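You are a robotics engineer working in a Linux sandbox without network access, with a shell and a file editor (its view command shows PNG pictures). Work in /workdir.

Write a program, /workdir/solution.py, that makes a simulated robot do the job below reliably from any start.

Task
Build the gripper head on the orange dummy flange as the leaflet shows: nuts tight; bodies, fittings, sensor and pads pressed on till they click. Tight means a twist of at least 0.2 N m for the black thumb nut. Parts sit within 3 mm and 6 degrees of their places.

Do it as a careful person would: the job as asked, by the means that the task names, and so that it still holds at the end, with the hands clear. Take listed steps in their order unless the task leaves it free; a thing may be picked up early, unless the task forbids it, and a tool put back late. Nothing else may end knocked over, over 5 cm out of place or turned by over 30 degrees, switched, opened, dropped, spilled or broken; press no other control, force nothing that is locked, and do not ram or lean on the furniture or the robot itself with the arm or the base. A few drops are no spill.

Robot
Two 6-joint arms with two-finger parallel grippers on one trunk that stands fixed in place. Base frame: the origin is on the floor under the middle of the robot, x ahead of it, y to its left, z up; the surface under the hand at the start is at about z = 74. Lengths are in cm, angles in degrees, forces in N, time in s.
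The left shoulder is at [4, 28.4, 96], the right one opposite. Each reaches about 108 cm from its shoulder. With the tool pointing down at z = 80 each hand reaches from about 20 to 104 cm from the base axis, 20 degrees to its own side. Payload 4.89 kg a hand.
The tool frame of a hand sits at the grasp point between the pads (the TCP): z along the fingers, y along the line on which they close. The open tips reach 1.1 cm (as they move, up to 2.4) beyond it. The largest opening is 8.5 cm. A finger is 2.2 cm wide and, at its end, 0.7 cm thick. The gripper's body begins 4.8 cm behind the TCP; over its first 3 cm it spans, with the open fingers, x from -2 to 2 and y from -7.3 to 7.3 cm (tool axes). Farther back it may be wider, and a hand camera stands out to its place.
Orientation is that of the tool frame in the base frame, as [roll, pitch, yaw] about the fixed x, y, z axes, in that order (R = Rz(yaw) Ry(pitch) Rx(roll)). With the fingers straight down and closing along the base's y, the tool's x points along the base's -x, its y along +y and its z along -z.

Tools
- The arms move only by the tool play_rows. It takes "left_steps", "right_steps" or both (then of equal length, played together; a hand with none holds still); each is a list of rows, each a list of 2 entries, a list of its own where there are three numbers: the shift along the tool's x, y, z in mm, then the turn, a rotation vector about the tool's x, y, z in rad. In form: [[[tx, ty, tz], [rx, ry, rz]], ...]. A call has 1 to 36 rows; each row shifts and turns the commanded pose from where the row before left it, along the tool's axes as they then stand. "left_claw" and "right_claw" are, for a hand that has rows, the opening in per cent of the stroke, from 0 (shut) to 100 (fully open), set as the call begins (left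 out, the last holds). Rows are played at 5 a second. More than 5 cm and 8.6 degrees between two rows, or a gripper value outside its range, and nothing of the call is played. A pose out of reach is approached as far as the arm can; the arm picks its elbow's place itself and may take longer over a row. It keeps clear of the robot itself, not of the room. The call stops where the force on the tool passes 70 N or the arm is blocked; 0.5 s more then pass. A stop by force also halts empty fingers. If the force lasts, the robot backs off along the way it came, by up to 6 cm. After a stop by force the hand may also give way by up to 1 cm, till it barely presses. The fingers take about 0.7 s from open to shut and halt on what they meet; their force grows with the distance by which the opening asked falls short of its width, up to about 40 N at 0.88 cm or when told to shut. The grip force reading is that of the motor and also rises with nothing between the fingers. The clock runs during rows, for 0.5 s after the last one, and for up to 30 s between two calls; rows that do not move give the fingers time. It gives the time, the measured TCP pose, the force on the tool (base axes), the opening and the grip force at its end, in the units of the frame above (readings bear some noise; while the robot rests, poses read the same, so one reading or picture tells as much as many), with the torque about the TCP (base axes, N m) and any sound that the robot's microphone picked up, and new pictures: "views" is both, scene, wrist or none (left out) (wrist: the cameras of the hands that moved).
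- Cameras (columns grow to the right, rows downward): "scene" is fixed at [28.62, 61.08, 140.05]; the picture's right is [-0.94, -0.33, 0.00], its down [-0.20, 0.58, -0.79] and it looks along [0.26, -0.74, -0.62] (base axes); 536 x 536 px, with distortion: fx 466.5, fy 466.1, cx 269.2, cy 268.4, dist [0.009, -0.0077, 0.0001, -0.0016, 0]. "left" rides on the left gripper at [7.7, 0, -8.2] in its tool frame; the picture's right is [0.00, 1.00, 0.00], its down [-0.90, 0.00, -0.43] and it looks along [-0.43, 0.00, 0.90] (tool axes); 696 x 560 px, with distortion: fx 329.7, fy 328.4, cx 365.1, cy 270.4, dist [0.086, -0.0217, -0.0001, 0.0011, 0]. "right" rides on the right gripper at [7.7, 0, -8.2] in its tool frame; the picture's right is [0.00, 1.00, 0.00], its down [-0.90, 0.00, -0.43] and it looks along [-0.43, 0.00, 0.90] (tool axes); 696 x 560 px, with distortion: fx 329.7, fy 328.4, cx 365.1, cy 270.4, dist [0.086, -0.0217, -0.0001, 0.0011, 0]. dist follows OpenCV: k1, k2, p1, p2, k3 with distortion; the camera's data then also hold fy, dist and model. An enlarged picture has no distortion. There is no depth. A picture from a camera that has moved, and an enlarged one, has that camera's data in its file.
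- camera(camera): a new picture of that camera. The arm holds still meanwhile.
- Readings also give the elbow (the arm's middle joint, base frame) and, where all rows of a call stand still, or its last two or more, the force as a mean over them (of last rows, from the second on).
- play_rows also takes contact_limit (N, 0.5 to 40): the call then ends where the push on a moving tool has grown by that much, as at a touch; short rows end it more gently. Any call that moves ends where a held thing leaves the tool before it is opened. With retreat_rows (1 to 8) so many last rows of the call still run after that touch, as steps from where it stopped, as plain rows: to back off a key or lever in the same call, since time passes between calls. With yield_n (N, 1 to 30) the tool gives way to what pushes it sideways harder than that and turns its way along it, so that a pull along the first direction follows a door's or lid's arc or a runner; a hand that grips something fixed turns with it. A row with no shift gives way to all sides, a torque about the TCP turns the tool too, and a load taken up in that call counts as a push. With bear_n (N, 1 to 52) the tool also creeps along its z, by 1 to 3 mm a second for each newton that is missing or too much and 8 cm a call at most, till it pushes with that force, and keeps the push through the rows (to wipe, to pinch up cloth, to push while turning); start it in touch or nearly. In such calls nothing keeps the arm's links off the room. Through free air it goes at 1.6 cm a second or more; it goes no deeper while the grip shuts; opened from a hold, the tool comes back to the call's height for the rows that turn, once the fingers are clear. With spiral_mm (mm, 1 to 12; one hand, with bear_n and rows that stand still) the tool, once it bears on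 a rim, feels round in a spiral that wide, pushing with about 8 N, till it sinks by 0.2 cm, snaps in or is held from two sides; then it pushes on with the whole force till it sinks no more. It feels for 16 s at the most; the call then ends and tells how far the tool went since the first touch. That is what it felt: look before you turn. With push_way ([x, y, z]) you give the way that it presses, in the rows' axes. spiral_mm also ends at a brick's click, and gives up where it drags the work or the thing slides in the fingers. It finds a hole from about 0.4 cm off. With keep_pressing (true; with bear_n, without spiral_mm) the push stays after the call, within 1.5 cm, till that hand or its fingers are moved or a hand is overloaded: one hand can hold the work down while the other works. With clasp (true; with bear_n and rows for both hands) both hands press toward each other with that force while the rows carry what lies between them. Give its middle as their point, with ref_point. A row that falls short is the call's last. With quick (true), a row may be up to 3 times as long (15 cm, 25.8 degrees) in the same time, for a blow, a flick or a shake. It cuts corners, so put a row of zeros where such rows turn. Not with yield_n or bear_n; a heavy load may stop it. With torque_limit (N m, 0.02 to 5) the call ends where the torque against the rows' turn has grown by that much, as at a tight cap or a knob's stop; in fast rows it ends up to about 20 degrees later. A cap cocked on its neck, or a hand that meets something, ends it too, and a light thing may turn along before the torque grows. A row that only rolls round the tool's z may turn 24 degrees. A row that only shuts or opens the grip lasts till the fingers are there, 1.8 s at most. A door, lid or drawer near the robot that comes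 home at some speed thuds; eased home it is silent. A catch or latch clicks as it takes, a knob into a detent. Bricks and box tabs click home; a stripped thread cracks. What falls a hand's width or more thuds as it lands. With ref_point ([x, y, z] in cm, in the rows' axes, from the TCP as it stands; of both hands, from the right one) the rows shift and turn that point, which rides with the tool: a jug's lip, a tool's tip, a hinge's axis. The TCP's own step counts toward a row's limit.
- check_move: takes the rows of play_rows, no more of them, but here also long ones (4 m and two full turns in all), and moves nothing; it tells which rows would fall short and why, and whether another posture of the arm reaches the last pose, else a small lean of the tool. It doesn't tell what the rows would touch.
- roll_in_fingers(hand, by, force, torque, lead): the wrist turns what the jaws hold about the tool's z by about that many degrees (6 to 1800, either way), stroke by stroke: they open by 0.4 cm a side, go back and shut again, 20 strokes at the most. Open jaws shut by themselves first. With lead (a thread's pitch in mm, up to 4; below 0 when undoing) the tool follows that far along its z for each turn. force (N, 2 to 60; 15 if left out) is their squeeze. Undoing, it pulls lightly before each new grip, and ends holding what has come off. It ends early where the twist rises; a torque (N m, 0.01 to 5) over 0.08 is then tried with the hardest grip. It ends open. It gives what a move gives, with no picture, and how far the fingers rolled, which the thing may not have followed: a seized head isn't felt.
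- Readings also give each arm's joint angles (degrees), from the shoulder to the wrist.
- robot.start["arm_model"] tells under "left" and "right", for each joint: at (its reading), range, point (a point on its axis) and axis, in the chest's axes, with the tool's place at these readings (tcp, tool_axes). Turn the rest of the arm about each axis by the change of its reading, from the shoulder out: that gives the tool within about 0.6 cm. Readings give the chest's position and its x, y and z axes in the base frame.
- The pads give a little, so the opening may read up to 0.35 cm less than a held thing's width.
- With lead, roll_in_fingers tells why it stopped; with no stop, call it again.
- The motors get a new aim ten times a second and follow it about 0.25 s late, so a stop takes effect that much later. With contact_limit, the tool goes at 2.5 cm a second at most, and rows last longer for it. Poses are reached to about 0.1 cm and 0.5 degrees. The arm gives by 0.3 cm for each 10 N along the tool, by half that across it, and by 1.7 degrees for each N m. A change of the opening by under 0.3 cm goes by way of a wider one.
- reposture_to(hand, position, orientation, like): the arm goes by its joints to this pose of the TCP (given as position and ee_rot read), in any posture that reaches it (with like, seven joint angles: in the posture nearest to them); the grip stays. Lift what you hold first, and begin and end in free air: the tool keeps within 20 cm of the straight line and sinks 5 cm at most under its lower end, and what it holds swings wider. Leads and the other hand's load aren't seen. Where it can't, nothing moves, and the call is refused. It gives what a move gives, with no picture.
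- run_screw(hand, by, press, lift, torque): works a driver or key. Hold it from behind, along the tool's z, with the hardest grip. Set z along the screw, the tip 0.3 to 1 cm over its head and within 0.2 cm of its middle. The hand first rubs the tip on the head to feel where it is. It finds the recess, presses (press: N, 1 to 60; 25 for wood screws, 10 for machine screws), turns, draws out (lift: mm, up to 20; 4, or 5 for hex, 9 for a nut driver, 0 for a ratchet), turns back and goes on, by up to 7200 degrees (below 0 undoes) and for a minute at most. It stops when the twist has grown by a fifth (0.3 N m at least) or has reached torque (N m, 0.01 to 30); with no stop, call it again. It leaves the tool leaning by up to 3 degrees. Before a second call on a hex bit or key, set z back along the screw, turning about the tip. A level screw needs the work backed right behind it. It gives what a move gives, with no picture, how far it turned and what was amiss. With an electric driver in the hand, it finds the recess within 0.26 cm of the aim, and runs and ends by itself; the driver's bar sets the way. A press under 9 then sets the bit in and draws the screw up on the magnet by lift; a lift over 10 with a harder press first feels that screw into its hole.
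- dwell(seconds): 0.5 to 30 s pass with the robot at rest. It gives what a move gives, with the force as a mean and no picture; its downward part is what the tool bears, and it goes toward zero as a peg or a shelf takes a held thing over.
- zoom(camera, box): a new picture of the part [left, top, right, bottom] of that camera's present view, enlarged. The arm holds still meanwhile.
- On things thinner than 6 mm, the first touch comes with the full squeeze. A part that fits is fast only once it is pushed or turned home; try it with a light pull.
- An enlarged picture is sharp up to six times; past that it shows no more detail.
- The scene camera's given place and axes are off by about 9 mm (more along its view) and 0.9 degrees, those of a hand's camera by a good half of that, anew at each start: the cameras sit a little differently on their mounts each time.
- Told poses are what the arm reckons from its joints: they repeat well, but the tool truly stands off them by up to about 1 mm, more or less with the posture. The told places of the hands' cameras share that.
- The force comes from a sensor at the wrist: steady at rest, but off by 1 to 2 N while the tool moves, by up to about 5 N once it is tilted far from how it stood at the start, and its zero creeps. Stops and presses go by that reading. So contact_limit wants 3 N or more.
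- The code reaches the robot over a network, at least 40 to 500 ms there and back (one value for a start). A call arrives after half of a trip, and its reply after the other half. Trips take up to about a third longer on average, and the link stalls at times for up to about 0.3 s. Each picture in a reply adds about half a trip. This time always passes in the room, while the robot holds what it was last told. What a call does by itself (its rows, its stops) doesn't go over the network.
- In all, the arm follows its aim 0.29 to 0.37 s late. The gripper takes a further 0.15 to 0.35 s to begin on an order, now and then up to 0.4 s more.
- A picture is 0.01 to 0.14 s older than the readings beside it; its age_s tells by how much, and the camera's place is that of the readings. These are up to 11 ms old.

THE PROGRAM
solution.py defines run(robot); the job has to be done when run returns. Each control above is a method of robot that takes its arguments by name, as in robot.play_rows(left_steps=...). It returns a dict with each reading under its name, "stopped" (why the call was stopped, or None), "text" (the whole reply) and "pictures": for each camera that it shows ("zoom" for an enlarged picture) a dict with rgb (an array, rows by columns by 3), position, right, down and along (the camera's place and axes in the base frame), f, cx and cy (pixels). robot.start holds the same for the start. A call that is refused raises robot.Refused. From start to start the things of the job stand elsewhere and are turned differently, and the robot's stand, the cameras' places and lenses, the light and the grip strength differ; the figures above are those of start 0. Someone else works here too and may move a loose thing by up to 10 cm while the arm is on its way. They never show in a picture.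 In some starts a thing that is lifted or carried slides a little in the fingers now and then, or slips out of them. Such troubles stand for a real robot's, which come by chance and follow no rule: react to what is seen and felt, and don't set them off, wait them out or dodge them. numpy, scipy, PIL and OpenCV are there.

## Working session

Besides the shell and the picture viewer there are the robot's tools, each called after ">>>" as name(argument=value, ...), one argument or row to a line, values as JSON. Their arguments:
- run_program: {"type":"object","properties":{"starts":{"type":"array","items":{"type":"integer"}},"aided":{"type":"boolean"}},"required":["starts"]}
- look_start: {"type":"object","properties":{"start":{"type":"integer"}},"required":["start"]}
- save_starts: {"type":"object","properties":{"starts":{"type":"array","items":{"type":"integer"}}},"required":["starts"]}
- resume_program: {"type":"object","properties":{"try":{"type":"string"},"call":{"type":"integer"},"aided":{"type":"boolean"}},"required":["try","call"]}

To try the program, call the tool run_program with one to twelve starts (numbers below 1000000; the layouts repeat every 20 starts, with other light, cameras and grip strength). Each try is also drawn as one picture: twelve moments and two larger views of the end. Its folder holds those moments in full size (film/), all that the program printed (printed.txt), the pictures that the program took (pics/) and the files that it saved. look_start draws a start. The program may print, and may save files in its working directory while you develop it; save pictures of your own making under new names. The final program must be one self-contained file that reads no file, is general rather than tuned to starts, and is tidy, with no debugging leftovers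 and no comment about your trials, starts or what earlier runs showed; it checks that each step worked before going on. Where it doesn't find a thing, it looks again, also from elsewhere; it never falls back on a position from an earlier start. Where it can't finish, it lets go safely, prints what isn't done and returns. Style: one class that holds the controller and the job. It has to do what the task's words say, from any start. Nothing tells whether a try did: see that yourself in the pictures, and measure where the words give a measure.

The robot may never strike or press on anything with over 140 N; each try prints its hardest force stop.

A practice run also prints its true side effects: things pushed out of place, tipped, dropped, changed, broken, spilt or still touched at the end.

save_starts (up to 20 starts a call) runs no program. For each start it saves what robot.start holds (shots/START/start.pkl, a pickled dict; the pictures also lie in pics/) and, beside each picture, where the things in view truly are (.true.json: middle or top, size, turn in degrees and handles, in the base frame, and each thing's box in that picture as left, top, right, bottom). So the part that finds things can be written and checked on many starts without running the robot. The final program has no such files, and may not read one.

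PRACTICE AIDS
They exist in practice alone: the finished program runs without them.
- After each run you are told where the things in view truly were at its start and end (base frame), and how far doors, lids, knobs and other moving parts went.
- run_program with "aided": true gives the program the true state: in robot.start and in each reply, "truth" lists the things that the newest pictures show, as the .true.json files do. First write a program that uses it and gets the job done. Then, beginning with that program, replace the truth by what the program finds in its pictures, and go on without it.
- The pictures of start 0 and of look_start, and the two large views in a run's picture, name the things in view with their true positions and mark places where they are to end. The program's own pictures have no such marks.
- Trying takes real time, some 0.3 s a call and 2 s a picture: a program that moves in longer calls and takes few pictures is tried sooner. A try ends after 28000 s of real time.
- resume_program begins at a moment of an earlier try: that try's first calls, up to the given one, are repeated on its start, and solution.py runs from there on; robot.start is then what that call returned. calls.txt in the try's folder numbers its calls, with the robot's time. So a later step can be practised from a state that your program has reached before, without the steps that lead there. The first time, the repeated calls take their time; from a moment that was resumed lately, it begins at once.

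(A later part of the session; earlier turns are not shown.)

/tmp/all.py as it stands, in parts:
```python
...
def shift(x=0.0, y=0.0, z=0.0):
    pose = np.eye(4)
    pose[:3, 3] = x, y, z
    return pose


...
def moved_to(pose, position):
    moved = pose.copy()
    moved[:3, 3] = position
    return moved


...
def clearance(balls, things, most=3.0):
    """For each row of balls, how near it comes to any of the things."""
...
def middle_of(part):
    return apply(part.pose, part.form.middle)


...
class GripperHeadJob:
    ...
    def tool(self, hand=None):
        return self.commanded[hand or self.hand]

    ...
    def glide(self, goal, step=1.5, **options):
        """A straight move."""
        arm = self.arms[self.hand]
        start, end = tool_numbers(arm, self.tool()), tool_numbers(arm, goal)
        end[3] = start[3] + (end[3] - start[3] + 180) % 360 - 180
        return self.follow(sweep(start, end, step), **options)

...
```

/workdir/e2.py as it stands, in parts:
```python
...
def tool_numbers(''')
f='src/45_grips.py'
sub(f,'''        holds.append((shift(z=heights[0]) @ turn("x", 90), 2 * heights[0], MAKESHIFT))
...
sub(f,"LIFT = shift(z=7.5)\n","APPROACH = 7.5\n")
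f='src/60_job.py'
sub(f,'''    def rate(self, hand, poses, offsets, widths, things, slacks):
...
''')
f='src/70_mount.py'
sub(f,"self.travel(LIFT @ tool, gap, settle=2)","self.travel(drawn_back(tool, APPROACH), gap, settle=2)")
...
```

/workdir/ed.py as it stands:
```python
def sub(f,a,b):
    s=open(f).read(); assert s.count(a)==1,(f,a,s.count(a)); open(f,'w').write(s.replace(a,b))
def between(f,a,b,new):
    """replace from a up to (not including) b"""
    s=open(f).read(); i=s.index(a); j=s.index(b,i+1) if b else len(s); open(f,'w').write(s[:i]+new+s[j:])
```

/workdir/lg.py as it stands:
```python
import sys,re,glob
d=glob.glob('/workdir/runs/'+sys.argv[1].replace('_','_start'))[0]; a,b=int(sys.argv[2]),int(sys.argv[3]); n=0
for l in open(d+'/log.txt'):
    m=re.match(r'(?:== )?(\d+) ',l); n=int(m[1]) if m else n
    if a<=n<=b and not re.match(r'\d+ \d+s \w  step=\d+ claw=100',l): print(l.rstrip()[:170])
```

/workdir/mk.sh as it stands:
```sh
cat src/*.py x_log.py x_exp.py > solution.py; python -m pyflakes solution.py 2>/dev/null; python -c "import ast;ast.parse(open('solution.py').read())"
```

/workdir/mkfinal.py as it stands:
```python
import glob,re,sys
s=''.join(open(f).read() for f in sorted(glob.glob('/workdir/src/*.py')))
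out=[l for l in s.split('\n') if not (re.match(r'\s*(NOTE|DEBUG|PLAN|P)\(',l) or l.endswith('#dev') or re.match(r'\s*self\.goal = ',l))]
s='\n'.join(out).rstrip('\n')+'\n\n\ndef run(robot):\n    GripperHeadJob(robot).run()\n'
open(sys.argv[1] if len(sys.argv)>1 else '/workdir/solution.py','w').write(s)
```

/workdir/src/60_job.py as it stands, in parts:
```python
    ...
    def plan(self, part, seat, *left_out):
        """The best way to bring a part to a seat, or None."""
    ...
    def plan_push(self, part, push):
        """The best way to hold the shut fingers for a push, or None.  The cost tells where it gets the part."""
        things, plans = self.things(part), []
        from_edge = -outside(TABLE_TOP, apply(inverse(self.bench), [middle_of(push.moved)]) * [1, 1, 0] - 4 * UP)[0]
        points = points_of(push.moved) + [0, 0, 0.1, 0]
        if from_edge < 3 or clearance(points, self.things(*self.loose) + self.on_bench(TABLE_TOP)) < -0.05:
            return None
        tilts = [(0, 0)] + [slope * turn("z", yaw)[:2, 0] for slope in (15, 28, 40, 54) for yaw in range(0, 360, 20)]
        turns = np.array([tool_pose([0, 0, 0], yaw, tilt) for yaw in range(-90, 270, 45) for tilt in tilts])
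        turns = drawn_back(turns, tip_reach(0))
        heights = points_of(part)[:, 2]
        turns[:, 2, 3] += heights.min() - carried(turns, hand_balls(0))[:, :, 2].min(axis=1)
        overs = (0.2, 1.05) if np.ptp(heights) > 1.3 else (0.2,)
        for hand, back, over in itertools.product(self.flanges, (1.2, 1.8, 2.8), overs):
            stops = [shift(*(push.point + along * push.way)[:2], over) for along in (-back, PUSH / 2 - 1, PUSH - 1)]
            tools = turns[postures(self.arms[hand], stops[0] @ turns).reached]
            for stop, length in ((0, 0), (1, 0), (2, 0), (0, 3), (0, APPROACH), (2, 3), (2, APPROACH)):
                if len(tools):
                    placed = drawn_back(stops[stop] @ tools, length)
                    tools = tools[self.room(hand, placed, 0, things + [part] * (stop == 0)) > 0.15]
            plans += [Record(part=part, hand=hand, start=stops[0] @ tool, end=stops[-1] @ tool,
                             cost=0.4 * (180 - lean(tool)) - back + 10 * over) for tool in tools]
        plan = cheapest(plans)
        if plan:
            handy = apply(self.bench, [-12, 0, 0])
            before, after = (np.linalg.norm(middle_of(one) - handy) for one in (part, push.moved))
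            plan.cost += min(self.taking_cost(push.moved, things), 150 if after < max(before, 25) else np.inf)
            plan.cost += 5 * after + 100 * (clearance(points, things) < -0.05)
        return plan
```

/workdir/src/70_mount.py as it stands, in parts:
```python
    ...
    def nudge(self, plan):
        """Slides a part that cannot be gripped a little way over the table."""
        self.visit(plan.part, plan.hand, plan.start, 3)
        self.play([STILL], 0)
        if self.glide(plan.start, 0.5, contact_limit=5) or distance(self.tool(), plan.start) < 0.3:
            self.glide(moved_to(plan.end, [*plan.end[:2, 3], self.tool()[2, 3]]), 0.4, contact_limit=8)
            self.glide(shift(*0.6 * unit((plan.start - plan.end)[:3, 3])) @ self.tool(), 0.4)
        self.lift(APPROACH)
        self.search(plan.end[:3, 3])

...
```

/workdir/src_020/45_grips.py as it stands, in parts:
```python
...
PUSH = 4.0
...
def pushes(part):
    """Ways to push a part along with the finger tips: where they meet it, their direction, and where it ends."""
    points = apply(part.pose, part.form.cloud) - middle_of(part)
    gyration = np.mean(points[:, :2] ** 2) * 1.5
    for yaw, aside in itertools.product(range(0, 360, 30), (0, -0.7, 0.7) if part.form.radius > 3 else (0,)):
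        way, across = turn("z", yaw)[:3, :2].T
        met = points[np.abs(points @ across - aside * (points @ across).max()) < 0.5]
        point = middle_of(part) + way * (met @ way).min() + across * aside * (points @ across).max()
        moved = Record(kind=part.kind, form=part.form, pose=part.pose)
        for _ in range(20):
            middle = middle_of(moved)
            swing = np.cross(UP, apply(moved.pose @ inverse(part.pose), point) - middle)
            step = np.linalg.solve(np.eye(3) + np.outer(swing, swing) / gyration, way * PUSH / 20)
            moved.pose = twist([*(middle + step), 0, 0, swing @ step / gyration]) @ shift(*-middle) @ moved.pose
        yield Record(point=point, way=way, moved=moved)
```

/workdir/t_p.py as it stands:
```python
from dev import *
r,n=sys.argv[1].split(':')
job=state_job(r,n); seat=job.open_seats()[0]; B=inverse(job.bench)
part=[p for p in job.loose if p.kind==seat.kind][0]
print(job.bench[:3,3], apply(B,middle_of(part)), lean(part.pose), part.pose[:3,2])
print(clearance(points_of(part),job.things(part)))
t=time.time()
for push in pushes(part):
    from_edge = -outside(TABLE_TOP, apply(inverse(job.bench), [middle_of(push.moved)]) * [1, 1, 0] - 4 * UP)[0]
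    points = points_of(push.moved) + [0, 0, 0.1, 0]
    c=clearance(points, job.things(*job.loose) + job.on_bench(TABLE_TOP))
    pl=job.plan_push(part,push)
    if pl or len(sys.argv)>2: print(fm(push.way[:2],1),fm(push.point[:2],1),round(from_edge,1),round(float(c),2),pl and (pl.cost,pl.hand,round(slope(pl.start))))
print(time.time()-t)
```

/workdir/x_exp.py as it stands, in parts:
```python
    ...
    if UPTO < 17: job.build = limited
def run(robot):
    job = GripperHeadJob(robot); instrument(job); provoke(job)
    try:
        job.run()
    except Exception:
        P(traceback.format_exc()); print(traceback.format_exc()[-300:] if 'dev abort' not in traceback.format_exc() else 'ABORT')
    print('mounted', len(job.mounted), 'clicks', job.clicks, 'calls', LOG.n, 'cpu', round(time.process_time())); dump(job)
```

```bash
cd /workdir; python - <<'E'
from ed import *
sub('src/45_grips.py','''    """Ways to push a part along with the finger tips: where they meet it, their direction, and where it ends."""
''','''    """Ways to push a part along with the finger tips: where they meet it, their direction, and where it ends.

    A low part can also be dragged by its top."""
''')
sub('src/45_grips.py','''        yield Record(point=point, way=way, moved=moved)
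''','''        yield Record(point=point, way=way, moved=moved, on_top=False)
        if not aside and np.ptp(points[:, 2]) < part.form.radius:
            moved = Record(kind=part.kind, form=part.form, pose=shift(*(PUSH - 1) * way) @ part.pose)
            yield Record(point=middle_of(part), way=way, moved=moved, on_top=True)
''')
sub('src/60_job.py','''        for hand, back, over in itertools.product(self.flanges, (1.2, 1.8, 2.8), overs):
''','''        starts = [(0, np.ptp(heights) + 0.2)] if push.on_top else itertools.product((1.2, 1.8, 2.8), overs)
        for hand, (back, over) in itertools.product(self.flanges, starts):
''')
sub('src/60_job.py','''end=stops[-1] @ tool,
''','''end=stops[-1] @ tool, on_top=push.on_top,
''')
sub('src/60_job.py','''100 * (clearance(points, things) < -0.05)
''','''100 * (clearance(points, things) < -0.05) + 150 * push.on_top
''')
sub('src/70_mount.py','''< 0.3:
            self.glide(moved_to(plan.end''','''< 0.3:
            if plan.on_top:
                self.glide(shift(z=-1) @ plan.start, 0.08, contact_limit=3)
            self.glide(moved_to(plan.end''')
E
export OMP_NUM_THREADS=1; (python t_p.py 023_142:56;  python t_hard.py '9,10,26,31') > o1.txt & (python t_p.py 023_153:464;  python t_hard.py '36,37') > o2.txt; wait; cat o1.txt o2.txt; sed -n '55,70p' runs/023_start142/calls.txt | cut -c1-100; tail -22 runs/023_start153/calls.txt | cut -c1-100
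```

```text
[ 47.031 -12.022  74.2  ] [27.362 18.712  0.2  ] 1.6903855776160324e-05 [0. 0. 1.]
1.597816498839224
[0.9 0.5] [70.1  7.8] 3.1 0.1 (np.float64(inf), 'right', 15)
[0.5 0.9] [73.1  4.3] 3.4 0.1 (np.float64(inf), 'right', 40)
[0.5 0.9] [74.4  6.6] 3.8 0.1 (np.float64(inf), 'right', 15)
[0.5 0.9] [69.7  5.1] 3.2 0.1 (np.float64(inf), 'right', 15)
[0. 1.] [74.4  6.6] 3.8 0.1 (np.float64(415.92602877587126), 'right', 15)
[-0.5  0.9] [74.4  6.6] 3.8 0.1 (np.float64(422.70939190672567), 'right', 15)
[-0.9  0.5] [74.4  6.6] 3.8 0.1 (np.float64(525.7416434469978), 'right', 15)
[-1.  0.] [74.4  6.6] 3.8 0.1 (np.float64(520.4577988565092), 'right', 15)
[-0.9 -0.5] [74.4  6.6] 3.8 0.1 (np.float64(518.9733575496641), 'right', 15)
[ 0.9 -0.5] [74.8  9.5] 3.7 -0.04 (np.float64(inf), 'right', 28)
11.268337965011597
9 plate 67.0 [26. 35.] NONE 10
10 plate 67.0 [26. 32.] push54 push40 push28 push15 take59 51
26 jaw 62.0 [ 19. -28.] NONE 5
31 plate 67.0 [24. 34.] push54 push54 push40 push28 take63 46
[ 67.038 -11.981  74.2  ] [-1.05  -5.656  1.554] 95.69999941072268 [ 0.631  0.769 -0.099]
0.07306716951514602
[0.9 0.5] [ 63.9 -18.9] 3.8 0.17 (np.float64(245.5354781567911), 'right', 54)
36.30215620994568
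36 plate 67.0 [27. 33.] drag54 push54 push40 push28 take67 46
37 plate 67.0 [24. 36.] NONE 6
55 139.2 s play_rows
56 139.5 s zoom
57 152.2 s play_rows
58 154.4 s play_rows
59 154.7 s zoom
60 157.4 s play_rows
61 157.7 s zoom
62 160.6 s play_rows
63 160.9 s zoom
64 178.7 s play_rows
65 180.1 s play_rows
452 1129.1 s zoom
453 1130.3 s play_rows
454 1134.3 s play_rows
455 1135.7 s play_rows
456 1139.7 s play_rows
457 1146.7 s play_rows
458 1146.8 s zoom
459 1150.0 s play_rows
460 1150.2 s zoom
461 1155.3 s play_rows
462 1157.3 s play_rows
463 1160.3 s play_rows
464 1160.4 s zoom
465 1185.0 s play_rows
466 1188.9 s play_rows
467 1189.0 s zoom
468 1191.7 s play_rows
469 1191.8 s zoom
470 1194.2 s play_rows
471 1194.4 s zoom
472 1220.2 s play_rows
473 1222.2 s play_rows
```

```bash
cd /workdir; sed -i 's/^DROPS = .*/DROPS = {}; UPTO = 1; CHANCE = 0.35/' x_exp.py; sh mk.sh
```

```text
(no output)
```

>>> resume_program(
  try="023_start142",
  call=65,
  aided=true,
)

```text
start 142: the program crashed; ended at 180 s after 0 calls; force stops 0; side effects: none; picture: runs/024_start142/film.png
truly, at the start (base frame, cm): brown adapter plate middle [68.2, 10.2, 74.4], turned 169.0 degrees; gripper beam middle [27.1, -5.8, 75.3], turned -94.0 degrees; steel jaw middle [35.1, -21.5, 76.5], turned 171.0 degrees; steel jaw middle [55.2, -43.7, 76.5], turned 17.0 degrees; steel jaw middle [42.3, -50.7, 76.5], turned -87.0 degrees; steel jaw middle [54.7, -32.7, 76.5], turned 44.0 degrees; black thumb nut middle [40.5, -13.2, 74.9], turned 46.0 degrees; black gripper body middle [58.2, 12.1, 75.7], turned -132.0 degrees; blue air fitting middle [26.3, -30.7, 76.1], turned -147.0 degrees; orange finger pad middle [53.8, -50.4, 75.3], turned 47.0 degrees; orange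 finger pad middle [32.9, -25.8, 75.3], turned -83.0 degrees; black thumb nut middle [54.8, -7.2, 74.9], turned -127.0 degrees; black gripper body middle [35.3, 2.2, 75.7], turned -45.0 degrees; blue air fitting middle [33.2, -11.6, 76.1], turned -171.0 degrees; orange finger pad middle [29.6, -36.4, 75.3], turned 161.0 degrees; orange finger pad middle [38.0, -27.4, 75.3], turned -13.0 degrees
truly, at the end (base frame, cm): brown adapter plate middle [74.4, 6.7, 74.4], turned 171.0 degrees; gripper beam middle [27.1, -5.8, 75.3], turned -94.0 degrees; steel jaw middle [35.1, -21.5, 76.5], turned 171.0 degrees; steel jaw middle [55.2, -43.7, 76.5], turned 17.0 degrees; steel jaw middle [42.3, -50.7, 76.5], turned -87.0 degrees; steel jaw middle [54.7, -32.7, 76.5], turned 44.0 degrees; black thumb nut middle [40.5, -13.2, 74.9], turned 46.0 degrees; black gripper body middle [58.2, 12.1, 75.7], turned -132.0 degrees; blue air fitting middle [26.3, -30.7, 76.1], turned -147.0 degrees; orange finger pad middle [53.8, -50.4, 75.3], turned 47.0 degrees; orange finger pad middle [32.9, -25.8, 75.3], turned -83.0 degrees; black thumb nut middle [54.8, -7.2, 74.9], turned -127.0 degrees; black gripper body middle [35.3, 2.2, 75.7], turned -45.0 degrees; blue air fitting middle [33.2, -11.6, 76.1], turned -171.0 degrees; orange finger pad middle [29.6, -36.4, 75.3], turned 161.0 degrees; orange finger pad middle [38.0, -27.4, 75.3], turned -13.0 degrees
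Traceback (most recent call last):
  File "solution.py", line 2178, in run
    job = GripperHeadJob(robot); instrument(job); provoke(job)
                                                  ~~~~~~~^^^^^
  File "solution.py", line 2158, in provoke
    rng = np.random.default_rng(int(np.sum(job.robot.start['pictures']['scene']['rgb'], dtype=np.int64))); done = Counter(); carry = job.carry
                                           ~~~~~~~~~~~~~~~~~~~~~~~~~~~^^^^^^^^^
KeyError: 'scene'
```

```bash
cd /workdir; python - <<'E'
from ed import *
sub('x_exp.py','''def run(robot):
''','''def run(robot):
    for c in ('scene', 'left', 'right'):
        if c not in robot.start['pictures']: robot.start['pictures'][c] = robot.camera(camera=c)['pictures'][c]
''')
E
sh mk.sh
```

```text
(no output)
```

>>> resume_program(
  try="023_start142",
  call=65,
  aided=true,
)

```text
start 142: the program ran to its end; ended at 511 s after 110 calls; force stops 0; side effects: none; picture: runs/025_start142/film.png
truly, at the start (base frame, cm): brown adapter plate middle [68.2, 10.2, 74.4], turned 169.0 degrees; gripper beam middle [27.1, -5.8, 75.3], turned -94.0 degrees; steel jaw middle [35.1, -21.5, 76.5], turned 171.0 degrees; steel jaw middle [55.2, -43.7, 76.5], turned 17.0 degrees; steel jaw middle [42.3, -50.7, 76.5], turned -87.0 degrees; steel jaw middle [54.7, -32.7, 76.5], turned 44.0 degrees; black thumb nut middle [40.5, -13.2, 74.9], turned 46.0 degrees; black gripper body middle [58.2, 12.1, 75.7], turned -132.0 degrees; blue air fitting middle [26.3, -30.7, 76.1], turned -147.0 degrees; orange finger pad middle [53.8, -50.4, 75.3], turned 47.0 degrees; orange finger pad middle [32.9, -25.8, 75.3], turned -83.0 degrees; black thumb nut middle [54.8, -7.2, 74.9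], turned -127.0 degrees; black gripper body middle [35.3, 2.2, 75.7], turned -45.0 degrees; blue air fitting middle [33.2, -11.6, 76.1], turned -171.0 degrees; orange finger pad middle [29.6, -36.4, 75.3], turned 161.0 degrees; orange finger pad middle [38.0, -27.4, 75.3], turned -13.0 degrees
truly, at the end (base frame, cm): brown adapter plate middle [62.9, 5.8, 74.4], turned -179.0 degrees; gripper beam middle [27.1, -5.8, 75.3], turned -94.0 degrees; steel jaw middle [35.1, -21.5, 76.5], turned 171.0 degrees; steel jaw middle [55.2, -43.7, 76.5], turned 17.0 degrees; steel jaw middle [42.3, -50.7, 76.5], turned -87.0 degrees; steel jaw middle [54.7, -32.7, 76.5], turned 44.0 degrees; black thumb nut middle [40.5, -13.2, 74.9], turned 46.0 degrees; black gripper body middle [58.2, 12.1, 75.7], turned -132.0 degrees; blue air fitting middle [26.3, -30.7, 76.1], turned -147.0 degrees; orange finger pad middle [53.8, -50.4, 75.3], turned 47.0 degrees; orange finger pad middle [32.9, -25.8, 75.3], turned -83.0 degrees; black thumb nut middle [54.8, -7.2, 74.9], turned -127.0 degrees; black gripper body middle [35.3, 2.2, 75.7], turned -45.0 degrees; blue air fitting middle [33.2, -11.6, 76.1], turned -171.0 degrees; orange finger pad middle [29.6, -36.4, 75.3], turned 161.0 degrees; orange finger pad middle [38.0, -27.4, 75.3], turned -13.0 degrees
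98 plate the part cannot be reached
105 plate the part cannot be reached
ABORT
mounted 0 clicks 0 calls 107 cpu 88
```

```bash
cd /workdir; python lg.py 025_142 40 99 | grep -v 'found [^p]' | cut -c1-140
```

```text
    * found plate v21 at [74.5 6.7 74.4] lean 0 e 0.97 x 0.98 c 0.90 L 50
    * found pad v21 at [38.0 -27.4 75.3] lean 0 e 0.84 x 0.97 c 0.99 L 55
    * found pad v21 at [32.9 -25.8 75.3] lean 0 e 0.86 x 0.97 c 0.97 L 44
    * found pad v21 at [29.6 -36.4 75.3] lean 0 e 0.89 x 0.98 c 1.00 L 25
    * found pad v21 at [53.8 -50.4 75.3] lean 0 e 0.86 x 0.95 c 0.99 L 29
== 41 plate None
42 287s l  step=14 [50.2 39.8 124.2] F[0.8 0.8 -0.4] g8.52
43 293s r  step=24 claw=35.29 [73.5 12.2 84.0] F[0.7 0.5 0.3] g2.95
    * take plate v22 d [-0.14 -0.10 0.21] r [0.1 0.1 0.2] e 0.96 x 0.99 c 0.98 L 28
45 295s r  step=1 claw=0.0 [73.5 12.2 84.0] F[0.5 0.7 0.5] g0.00
46 299s r  cont=5 step=15 [75.1 11.4 76.9] F[0.2 1.2 0.6] g0.00
47 303s r  cont=8 step=15 [70.0 8.5 76.9] F[1.0 1.5 0.8] g0.00
48 304s r  step=2 [70.6 8.8 76.8] F[0.2 1.3 0.1] g0.00
49 309s r  cont=20 step=8 [68.9 8.8 84.2] F[0.6 1.0 0.2] g0.00
    * found plate v25 at [73.8 5.1 74.4] lean 0 e 0.96 x 0.99 c 0.86 L 109
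== 55 plate None
56 333s r  step=19 claw=35.29 [73.6 6.3 82.4] F[0.2 0.3 0.7] g3.00
    * take plate v26 d [-0.01 -0.07 0.17] r [-0.1 -0.0 -0.3] e 0.95 x 0.97 c 0.95 L 34
58 336s r  step=1 claw=0.0 [73.6 6.3 82.4] F[0.2 0.5 0.6] g0.00
59 340s r  cont=5 step=15 [78.4 5.4 76.7] F[-0.4 1.4 1.4] g0.00
60 343s r  cont=8 step=13 [73.7 5.5 76.8] F[1.6 0.8 3.7] g0.00
61 345s r  step=2 [74.0 5.5 76.8] F[-1.4 0.4 4.0] g0.00
62 349s r  cont=20 step=8 [69.5 6.3 82.5] F[1.0 0.4 0.3] g0.00
63 354s r  step=21 [49.9 -39.8 124.2] F[-0.7 -0.1 -0.4] g0.00
66 365s l  step=17 [50.0 39.9 124.1] F[1.1 0.5 0.6] g8.52
    * found plate v29 at [70.2 5.8 74.4] lean 0 e 0.95 x 0.98 c 0.85 L 112
== 70 plate None
71 388s r  step=14 claw=35.29 [74.0 7.2 84.0] F[0.0 0.5 0.3] g2.95
    * take plate v30 d [-0.03 -0.06 0.19] r [0.1 0.1 0.0] e 0.95 x 0.98 c 0.91 L 40
73 390s r  step=1 claw=0.0 [74.0 7.2 84.0] F[-0.1 -0.1 0.3] g0.00
74 394s r  cont=5 step=15 [75.6 6.1 76.9] F[-0.5 0.4 0.5] g0.00
75 397s r  cont=8 step=12 [70.8 6.2 77.0] F[0.3 1.2 0.5] g0.00
76 398s r  step=2 [71.3 6.1 76.9] F[-0.7 0.5 0.7] g0.00
77 403s r  cont=20 step=8 [69.7 6.1 84.2] F[0.2 1.0 0.7] g0.00
78 408s r  step=20 [49.8 -39.9 124.1] F[-0.4 0.4 -0.4] g0.00
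81 418s l  step=18 [49.9 40.0 124.0] F[0.6 0.5 -0.1] g8.52
    * found plate v33 at [66.5 5.9 74.4] lean 0 e 0.96 x 0.98 c 0.82 L 109
== 85 plate None
86 444s r  step=14 claw=35.29 [72.7 8.3 84.1] F[0.0 0.3 1.0] g2.95
    * take plate v34 d [-0.04 -0.01 0.18] r [0.2 0.2 0.1] e 0.96 x 0.99 c 0.94 L 39
88 447s r  step=1 claw=0.0 [72.7 8.3 84.1] F[0.4 0.6 1.0] g0.00
89 451s r  cont=5 step=15 [73.3 6.5 76.9] F[0.7 0.3 0.9] g0.00
90 455s r  cont=8 step=15 [67.5 6.6 76.9] F[1.4 1.0 0.6] g0.00
91 456s r  step=2 [68.1 6.6 76.9] F[0.1 0.0 0.6] g0.00
92 460s r  cont=20 step=8 [67.4 6.5 84.4] F[0.6 0.2 0.3] g0.00
    * found plate v37 at [62.9 5.8 74.4] lean 0 e 0.95 x 0.96 c 0.63 L 105
== 98 plate None
!! the part cannot be reached
99 485s r  cont=20 step=5 [70.2 11.8 99.2] F[0.0 0.6 1.4] g8.52
```

```bash
cd /workdir; python - <<'E'
from ed import *
sub('src/60_job.py','''            plan.cost += 5 * after + 100 * (clearance(points, things) < -0.05) + 150 * push.on_top
''','''            room = clearance(points, things)
            plan.cost += 5 * after - 12 * room + 80 * (room < -0.05) + 50 * push.on_top
''')
E
sh mk.sh
```

```text
(no output)
```

>>> resume_program(
  try="023_start142",
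  call=65,
  aided=true,
)

```text
start 142: the program ran to its end; ended at 601 s after 152 calls; force stops 0; side effects: none; picture: runs/026_start142/film.png
truly, at the start (base frame, cm): brown adapter plate middle [68.2, 10.2, 74.4], turned 169.0 degrees; gripper beam middle [27.1, -5.8, 75.3], turned -94.0 degrees; steel jaw middle [35.1, -21.5, 76.5], turned 171.0 degrees; steel jaw middle [55.2, -43.7, 76.5], turned 17.0 degrees; steel jaw middle [42.3, -50.7, 76.5], turned -87.0 degrees; steel jaw middle [54.7, -32.7, 76.5], turned 44.0 degrees; black thumb nut middle [40.5, -13.2, 74.9], turned 46.0 degrees; black gripper body middle [58.2, 12.1, 75.7], turned -132.0 degrees; blue air fitting middle [26.3, -30.7, 76.1], turned -147.0 degrees; orange finger pad middle [53.8, -50.4, 75.3], turned 47.0 degrees; orange finger pad middle [32.9, -25.8, 75.3], turned -83.0 degrees; black thumb nut middle [54.8, -7.2, 74.9], turned -127.0 degrees; black gripper body middle [35.3, 2.2, 75.7], turned -45.0 degrees; blue air fitting middle [33.2, -11.6, 76.1], turned -171.0 degrees; orange finger pad middle [29.6, -36.4, 75.3], turned 161.0 degrees; orange finger pad middle [38.0, -27.4, 75.3], turned -13.0 degrees
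truly, at the end (base frame, cm): brown adapter plate middle [47.0, -12.1, 79.2], turned -90.0 degrees; gripper beam middle [27.1, -5.8, 75.3], turned -94.0 degrees; steel jaw middle [35.1, -21.5, 76.5], turned 171.0 degrees; steel jaw middle [55.2, -43.7, 76.5], turned 17.0 degrees; steel jaw middle [42.3, -50.7, 76.5], turned -87.0 degrees; steel jaw middle [54.7, -32.7, 76.5], turned 44.0 degrees; black thumb nut middle [40.5, -13.2, 74.9], turned 46.0 degrees; black gripper body middle [58.2, 12.1, 75.7], turned -132.0 degrees; blue air fitting middle [26.3, -30.7, 76.1], turned -147.0 degrees; orange finger pad middle [53.8, -50.4, 75.3], turned 47.0 degrees; orange finger pad middle [32.9, -25.8, 75.3], turned -83.0 degrees; black thumb nut middle [54.8, -7.2, 74.9], turned -127.0 degrees; black gripper body middle [35.3, 2.2, 75.7], turned -45.0 degrees; blue air fitting middle [33.2, -11.6, 76.1], turned -171.0 degrees; orange finger pad middle [29.6, -36.4, 75.3], turned 161.0 degrees; orange finger pad middle [38.0, -27.4, 75.3], turned -13.0 degrees
ABORT
mounted 1 clicks 0 calls 149 cpu 81
```

```bash
cd /workdir; python lg.py 026_142 41 149 | grep -v 'found [^p]' | cut -c1-130 | grep -vE 'take|cont=20|claw='
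```

```text
== 41 plate None
42 290s l  step=14 [50.1 40.0 124.1] F[1.1 0.9 -0.2] g8.52
46 302s r  cont=5 step=15 [74.1 7.2 77.7] F[0.9 1.1 0.7] g0.00
47 304s r  cont=3 step=13 [74.0 7.2 77.3] F[0.6 0.8 1.8] g0.00 STOP row 8: the force
48 307s r  cont=8 step=8 [74.1 10.2 77.3] F[0.9 0.7 -0.4] g0.00
49 308s r  step=2 [74.1 9.6 77.3] F[0.8 1.2 0.1] g0.00
51 318s r  step=21 [50.0 -39.9 124.1] F[0.2 0.3 -0.1] g0.00
54 329s l  step=19 [50.1 40.2 124.1] F[0.8 0.4 -0.3] g8.52
    * found plate v25 at [74.5 6.8 74.4] lean 0 e 0.96 x 0.98 c 0.88 L 101
== 58 plate None
62 360s r  cont=5 step=15 [74.1 7.3 77.7] F[0.4 -0.1 0.7] g0.00
63 362s r  cont=3 step=13 [74.0 7.3 77.3] F[0.2 0.3 1.7] g0.00 STOP row 9: the force
64 365s r  cont=8 step=8 [72.5 9.9 77.4] F[1.0 0.8 0.7] g0.00
65 366s r  step=2 [72.8 9.4 77.4] F[0.0 0.7 0.7] g0.00
67 376s r  step=21 [50.0 -40.0 124.0] F[-0.7 0.0 0.1] g0.00
70 386s l  step=18 [50.0 39.9 124.0] F[0.5 0.1 0.4] g8.52
    * found plate v29 at [74.3 7.0 74.4] lean 0 e 0.96 x 0.99 c 0.91 L 99
== 74 plate None
78 417s r  cont=5 step=15 [75.7 5.7 79.5] F[0.1 -0.1 1.1] g0.00 STOP row 10: the force
    * found plate v32 at [74.3 7.0 74.5] lean 2 e 0.90 x 0.99 c 0.88 L 78
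== 83 plate plate lean 2 right cost 232 w 4.8 slopes 32,30 from [74.3 7.0 74.5] DETOUR
86 437s r  step=1 [67.6 9.7 82.7] F[0.4 0.6 1.6] g6.53
87 442s r  cont=5 step=16 [71.0 7.8 76.4] F[0.1 0.7 1.2] g6.53 STOP row 16: the force
!! the part slipped out of the fingers
    * found plate v36 at [73.8 7.5 74.5] lean 1 e 0.97 x 0.98 c 0.84 L 101
== 97 plate plate lean 1 right cost 226 w 4.8 slopes 32,30 from [73.8 7.5 74.5] DETOUR
100 474s r  step=1 [67.2 10.7 82.7] F[0.8 0.8 1.5] g7.32
101 478s r  cont=5 step=15 [70.5 8.6 76.3] F[0.3 1.0 1.0] g7.32
!! the part slipped out of the fingers
    * found plate v40 at [74.3 7.7 74.4] lean 0 e 0.95 x 0.98 c 0.82 L 114
== 111 plate plate lean 0 right cost 178 w 4.8 slopes 15,15 from [74.3 7.7 74.4] DETOUR
114 510s r  step=1 [70.8 9.1 83.5] F[0.3 0.6 1.1] g5.83
115 514s r  cont=5 step=16 [72.6 8.3 76.4] F[0.2 0.7 1.5] g5.83
118 525s r  step=16 [44.3 11.9 78.6] F[0.1 0.3 0.4] g4.80
119 529s r  cont=4 step=12 [44.3 11.9 76.6] F[-0.2 -0.2 1.9] g4.80 STOP row 11: the force
    * found plate v44 at [46.1 11.9 74.6] lean 0 e 0.98 x 0.99 c 0.64 L 104
== 127 plate plate lean 0 right cost 17 w 4.8 slopes 0,0 from [46.1 11.9 74.6]
130 552s r  step=1 [46.1 11.9 83.9] F[-0.5 -0.2 0.8] g6.60
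131 556s r  cont=5 step=16 [46.1 12.0 76.4] F[0.4 -0.4 1.2] g6.60
134 567s r  step=17 [47.0 -12.0 88.5] F[0.2 0.2 0.7] g4.80
    * held plate v46 d [0.01 -0.01 0.09] r [0.0 0.3 -0.1] e 0.86 x 0.93 c 0.38 L 33
    * host flange v46 d [-0.03 -0.02 -0.00] r [0.0 0.1 -0.0] e 0.95 x 0.80 c 0.96 L 28
136 571s r  cont=6 step=6 [47.0 -11.9 85.3] F[-0.3 0.0 0.6] g4.80
    * held plate v47 d [0.01 -0.01 0.09] r [0.0 0.2 -0.1] e 0.88 x 0.94 c 0.38 L 33
    * host flange v47 d [-0.00 -0.02 -0.00] r [0.0 0.0 -0.0] e 0.93 x 0.78 c 0.99 L 45
138 579s r  cont=4 step=31 off[-0.03 0.06 0.01] F[0.5 0.1 1.5] g4.80 STOP row 31: the force
    * done plate v48 d [0.03 -0.01 -0.00] r [-0.1 0.4 0.0] e 0.89 x 0.90 c 0.27 L 32
    * done plate v51 d [0.04 -0.06 -0.05] r [-0.1 0.6 -0.1] e 0.87 x 0.86 c 0.65 L 100
    * done plate v51 d [0.03 -0.08 -0.10] r [0.4 -0.9 0.5] e 0.79 x 0.80 c 0.64 L 100
    * done plate v51 d [0.11 -0.25 -0.76] r [-1.3 1.3 -1.3] e 0.43 x 0.47 c 0.62 L 101
    * done plate v51 d [0.13 -0.33 -0.85] r [-0.2 -1.2 0.1] e 0.44 x 0.46 c 0.61 L 103
    * done plate v51 d [0.20 -0.47 -1.35] r [0.3 0.1 -0.7] e 0.28 x 0.30 c 0.57 L 103
    * done plate v51 d [0.25 -0.63 -2.04] r [0.4 -1.8 0.4] e 0.34 x 0.28 c 0.52 L 102
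    * done plate v51 d [0.29 -0.68 -2.15] r [-0.4 0.7 -0.6] e 0.32 x 0.26 c 0.52 L 102
    * done plate v51 d [0.42 -1.01 -2.77] r [-0.0 -0.5 -0.0] e 0.20 x 0.15 c 0.47 L 105
    * done plate v51 d [0.47 -1.15 -3.07] r [0.4 -1.1 0.3] e 0.21 x 0.17 c 0.44 L 107
Traceback (most recent call last):
  File "solution.py", line 2183, in run
    job.run()
    ~~~~~~~^^
  File "solution.py", line 2086, in run
    self.build(seat, self.advance)
    ~~~~~~~~~~^^^^^^^^^^^^^^^^^^^^
  File "solution.py", line 2175, in limited
    if len(job.mounted) >= UPTO: raise RuntimeError('dev abort')
                                 ^^^^^^^^^^^^^^^^^^^^^^^^^^^^^^^
RuntimeError: dev abort
```

```bash
cd /workdir; python - <<'E'
from ed import *
sub('src/70_mount.py','''                self.glide(shift(z=-1) @ plan.start, 0.08, contact_limit=3)
''','''                self.glide(shift(z=-1) @ plan.start, 0.08, contact_limit=3)
                self.glide(shift(z=-0.14) @ self.tool(), 0.07)
''')
E
sh mk.sh
```

```text
(no output)
```

>>> resume_program(
  try="023_start142",
  call=65,
  aided=true,
)

```text
start 142: the program ran to its end; ended at 435 s after 100 calls; force stops 0; side effects: none; picture: runs/027_start142/film.png
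truly, at the start (base frame, cm): brown adapter plate middle [68.2, 10.2, 74.4], turned 169.0 degrees; gripper beam middle [27.1, -5.8, 75.3], turned -94.0 degrees; steel jaw middle [35.1, -21.5, 76.5], turned 171.0 degrees; steel jaw middle [55.2, -43.7, 76.5], turned 17.0 degrees; steel jaw middle [42.3, -50.7, 76.5], turned -87.0 degrees; steel jaw middle [54.7, -32.7, 76.5], turned 44.0 degrees; black thumb nut middle [40.5, -13.2, 74.9], turned 46.0 degrees; black gripper body middle [58.2, 12.1, 75.7], turned -132.0 degrees; blue air fitting middle [26.3, -30.7, 76.1], turned -147.0 degrees; orange finger pad middle [53.8, -50.4, 75.3], turned 47.0 degrees; orange finger pad middle [32.9, -25.8, 75.3], turned -83.0 degrees; black thumb nut middle [54.8, -7.2, 74.9], turned -127.0 degrees; black gripper body middle [35.3, 2.2, 75.7], turned -45.0 degrees; blue air fitting middle [33.2, -11.6, 76.1], turned -171.0 degrees; orange finger pad middle [29.6, -36.4, 75.3], turned 161.0 degrees; orange finger pad middle [38.0, -27.4, 75.3], turned -13.0 degrees
truly, at the end (base frame, cm): brown adapter plate middle [46.9, -12.0, 79.2], turned -90.0 degrees; gripper beam middle [27.1, -5.8, 75.3], turned -94.0 degrees; steel jaw middle [35.1, -21.5, 76.5], turned 171.0 degrees; steel jaw middle [55.2, -43.7, 76.5], turned 17.0 degrees; steel jaw middle [42.3, -50.7, 76.5], turned -87.0 degrees; steel jaw middle [54.7, -32.7, 76.5], turned 44.0 degrees; black thumb nut middle [40.5, -13.2, 74.9], turned 46.0 degrees; black gripper body middle [58.2, 12.1, 75.7], turned -132.0 degrees; blue air fitting middle [26.3, -30.7, 76.1], turned -147.0 degrees; orange finger pad middle [53.8, -50.4, 75.3], turned 47.0 degrees; orange finger pad middle [32.9, -25.8, 75.3],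 turned -83.0 degrees; black thumb nut middle [54.8, -7.2, 74.9], turned -127.0 degrees; black gripper body middle [35.3, 2.2, 75.7], turned -45.0 degrees; blue air fitting middle [33.2, -11.6, 76.1], turned -171.0 degrees; orange finger pad middle [29.6, -36.4, 75.3], turned 161.0 degrees; orange finger pad middle [38.0, -27.4, 75.3], turned -13.0 degrees
ABORT
mounted 1 clicks 0 calls 97 cpu 44
```

```bash
cd /workdir; python lg.py 027_142 41 75 | grep -v 'found [^p]' | cut -c1-130 | grep -vE 'take|cont=20|claw='; python mkfinal.py /tmp/final.py; awk 'length>120' /tmp/final.py; python unused.py /tmp/final.py
```

```text
== 41 plate None
42 289s l  step=14 [50.0 39.9 124.2] F[0.9 0.3 0.1] g8.52
46 301s r  cont=5 step=15 [74.3 7.3 77.7] F[-0.3 0.2 0.0] g0.00
47 304s r  cont=3 step=13 [74.3 7.3 77.4] F[0.5 0.7 1.6] g0.00 STOP row 9: the force
48 305s r  step=3 [74.3 7.3 77.4] F[0.2 0.4 3.5] g0.00
49 308s r  cont=8 step=8 [72.9 9.9 77.3] F[1.3 -1.1 4.5] g0.00
50 309s r  step=2 [73.1 9.6 77.3] F[-0.5 2.9 4.4] g0.00
52 319s r  step=21 [50.0 -39.8 124.2] F[-0.4 -0.1 0.4] g0.00
55 330s l  step=18 [50.1 40.0 124.1] F[0.8 0.2 -0.3] g8.52
    * found plate v25 at [73.2 8.8 74.4] lean 0 e 0.97 x 0.98 c 0.91 L 100
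== 59 plate plate lean 0 right cost 169 w 4.8 slopes 15,15 from [73.2 8.8 74.4] DETOUR
62 345s r  step=1 [69.6 9.5 83.5] F[-0.4 0.8 0.9] g5.80
63 349s r  cont=5 step=15 [71.5 9.1 76.3] F[0.0 0.4 0.7] g5.80
66 360s r  step=15 [44.3 12.1 78.7] F[0.1 -0.5 -0.3] g4.80
67 363s r  cont=4 step=12 [44.3 12.1 76.5] F[0.1 0.4 1.4] g4.80 STOP row 10: the force
    * found plate v29 at [46.0 12.1 74.6] lean 0 e 0.97 x 0.99 c 0.64 L 104
== 75 plate plate lean 0 right cost 17 w 4.8 slopes 0,0 from [46.0 12.1 74.6]
unused method __init__
unused def run
fields never read []
undefined []
```

```bash
cd /workdir; python mkfinal.py; cp solution.py final_028.py; cp -r src src_028; wc -l solution.py
```

```text
2086 solution.py
```

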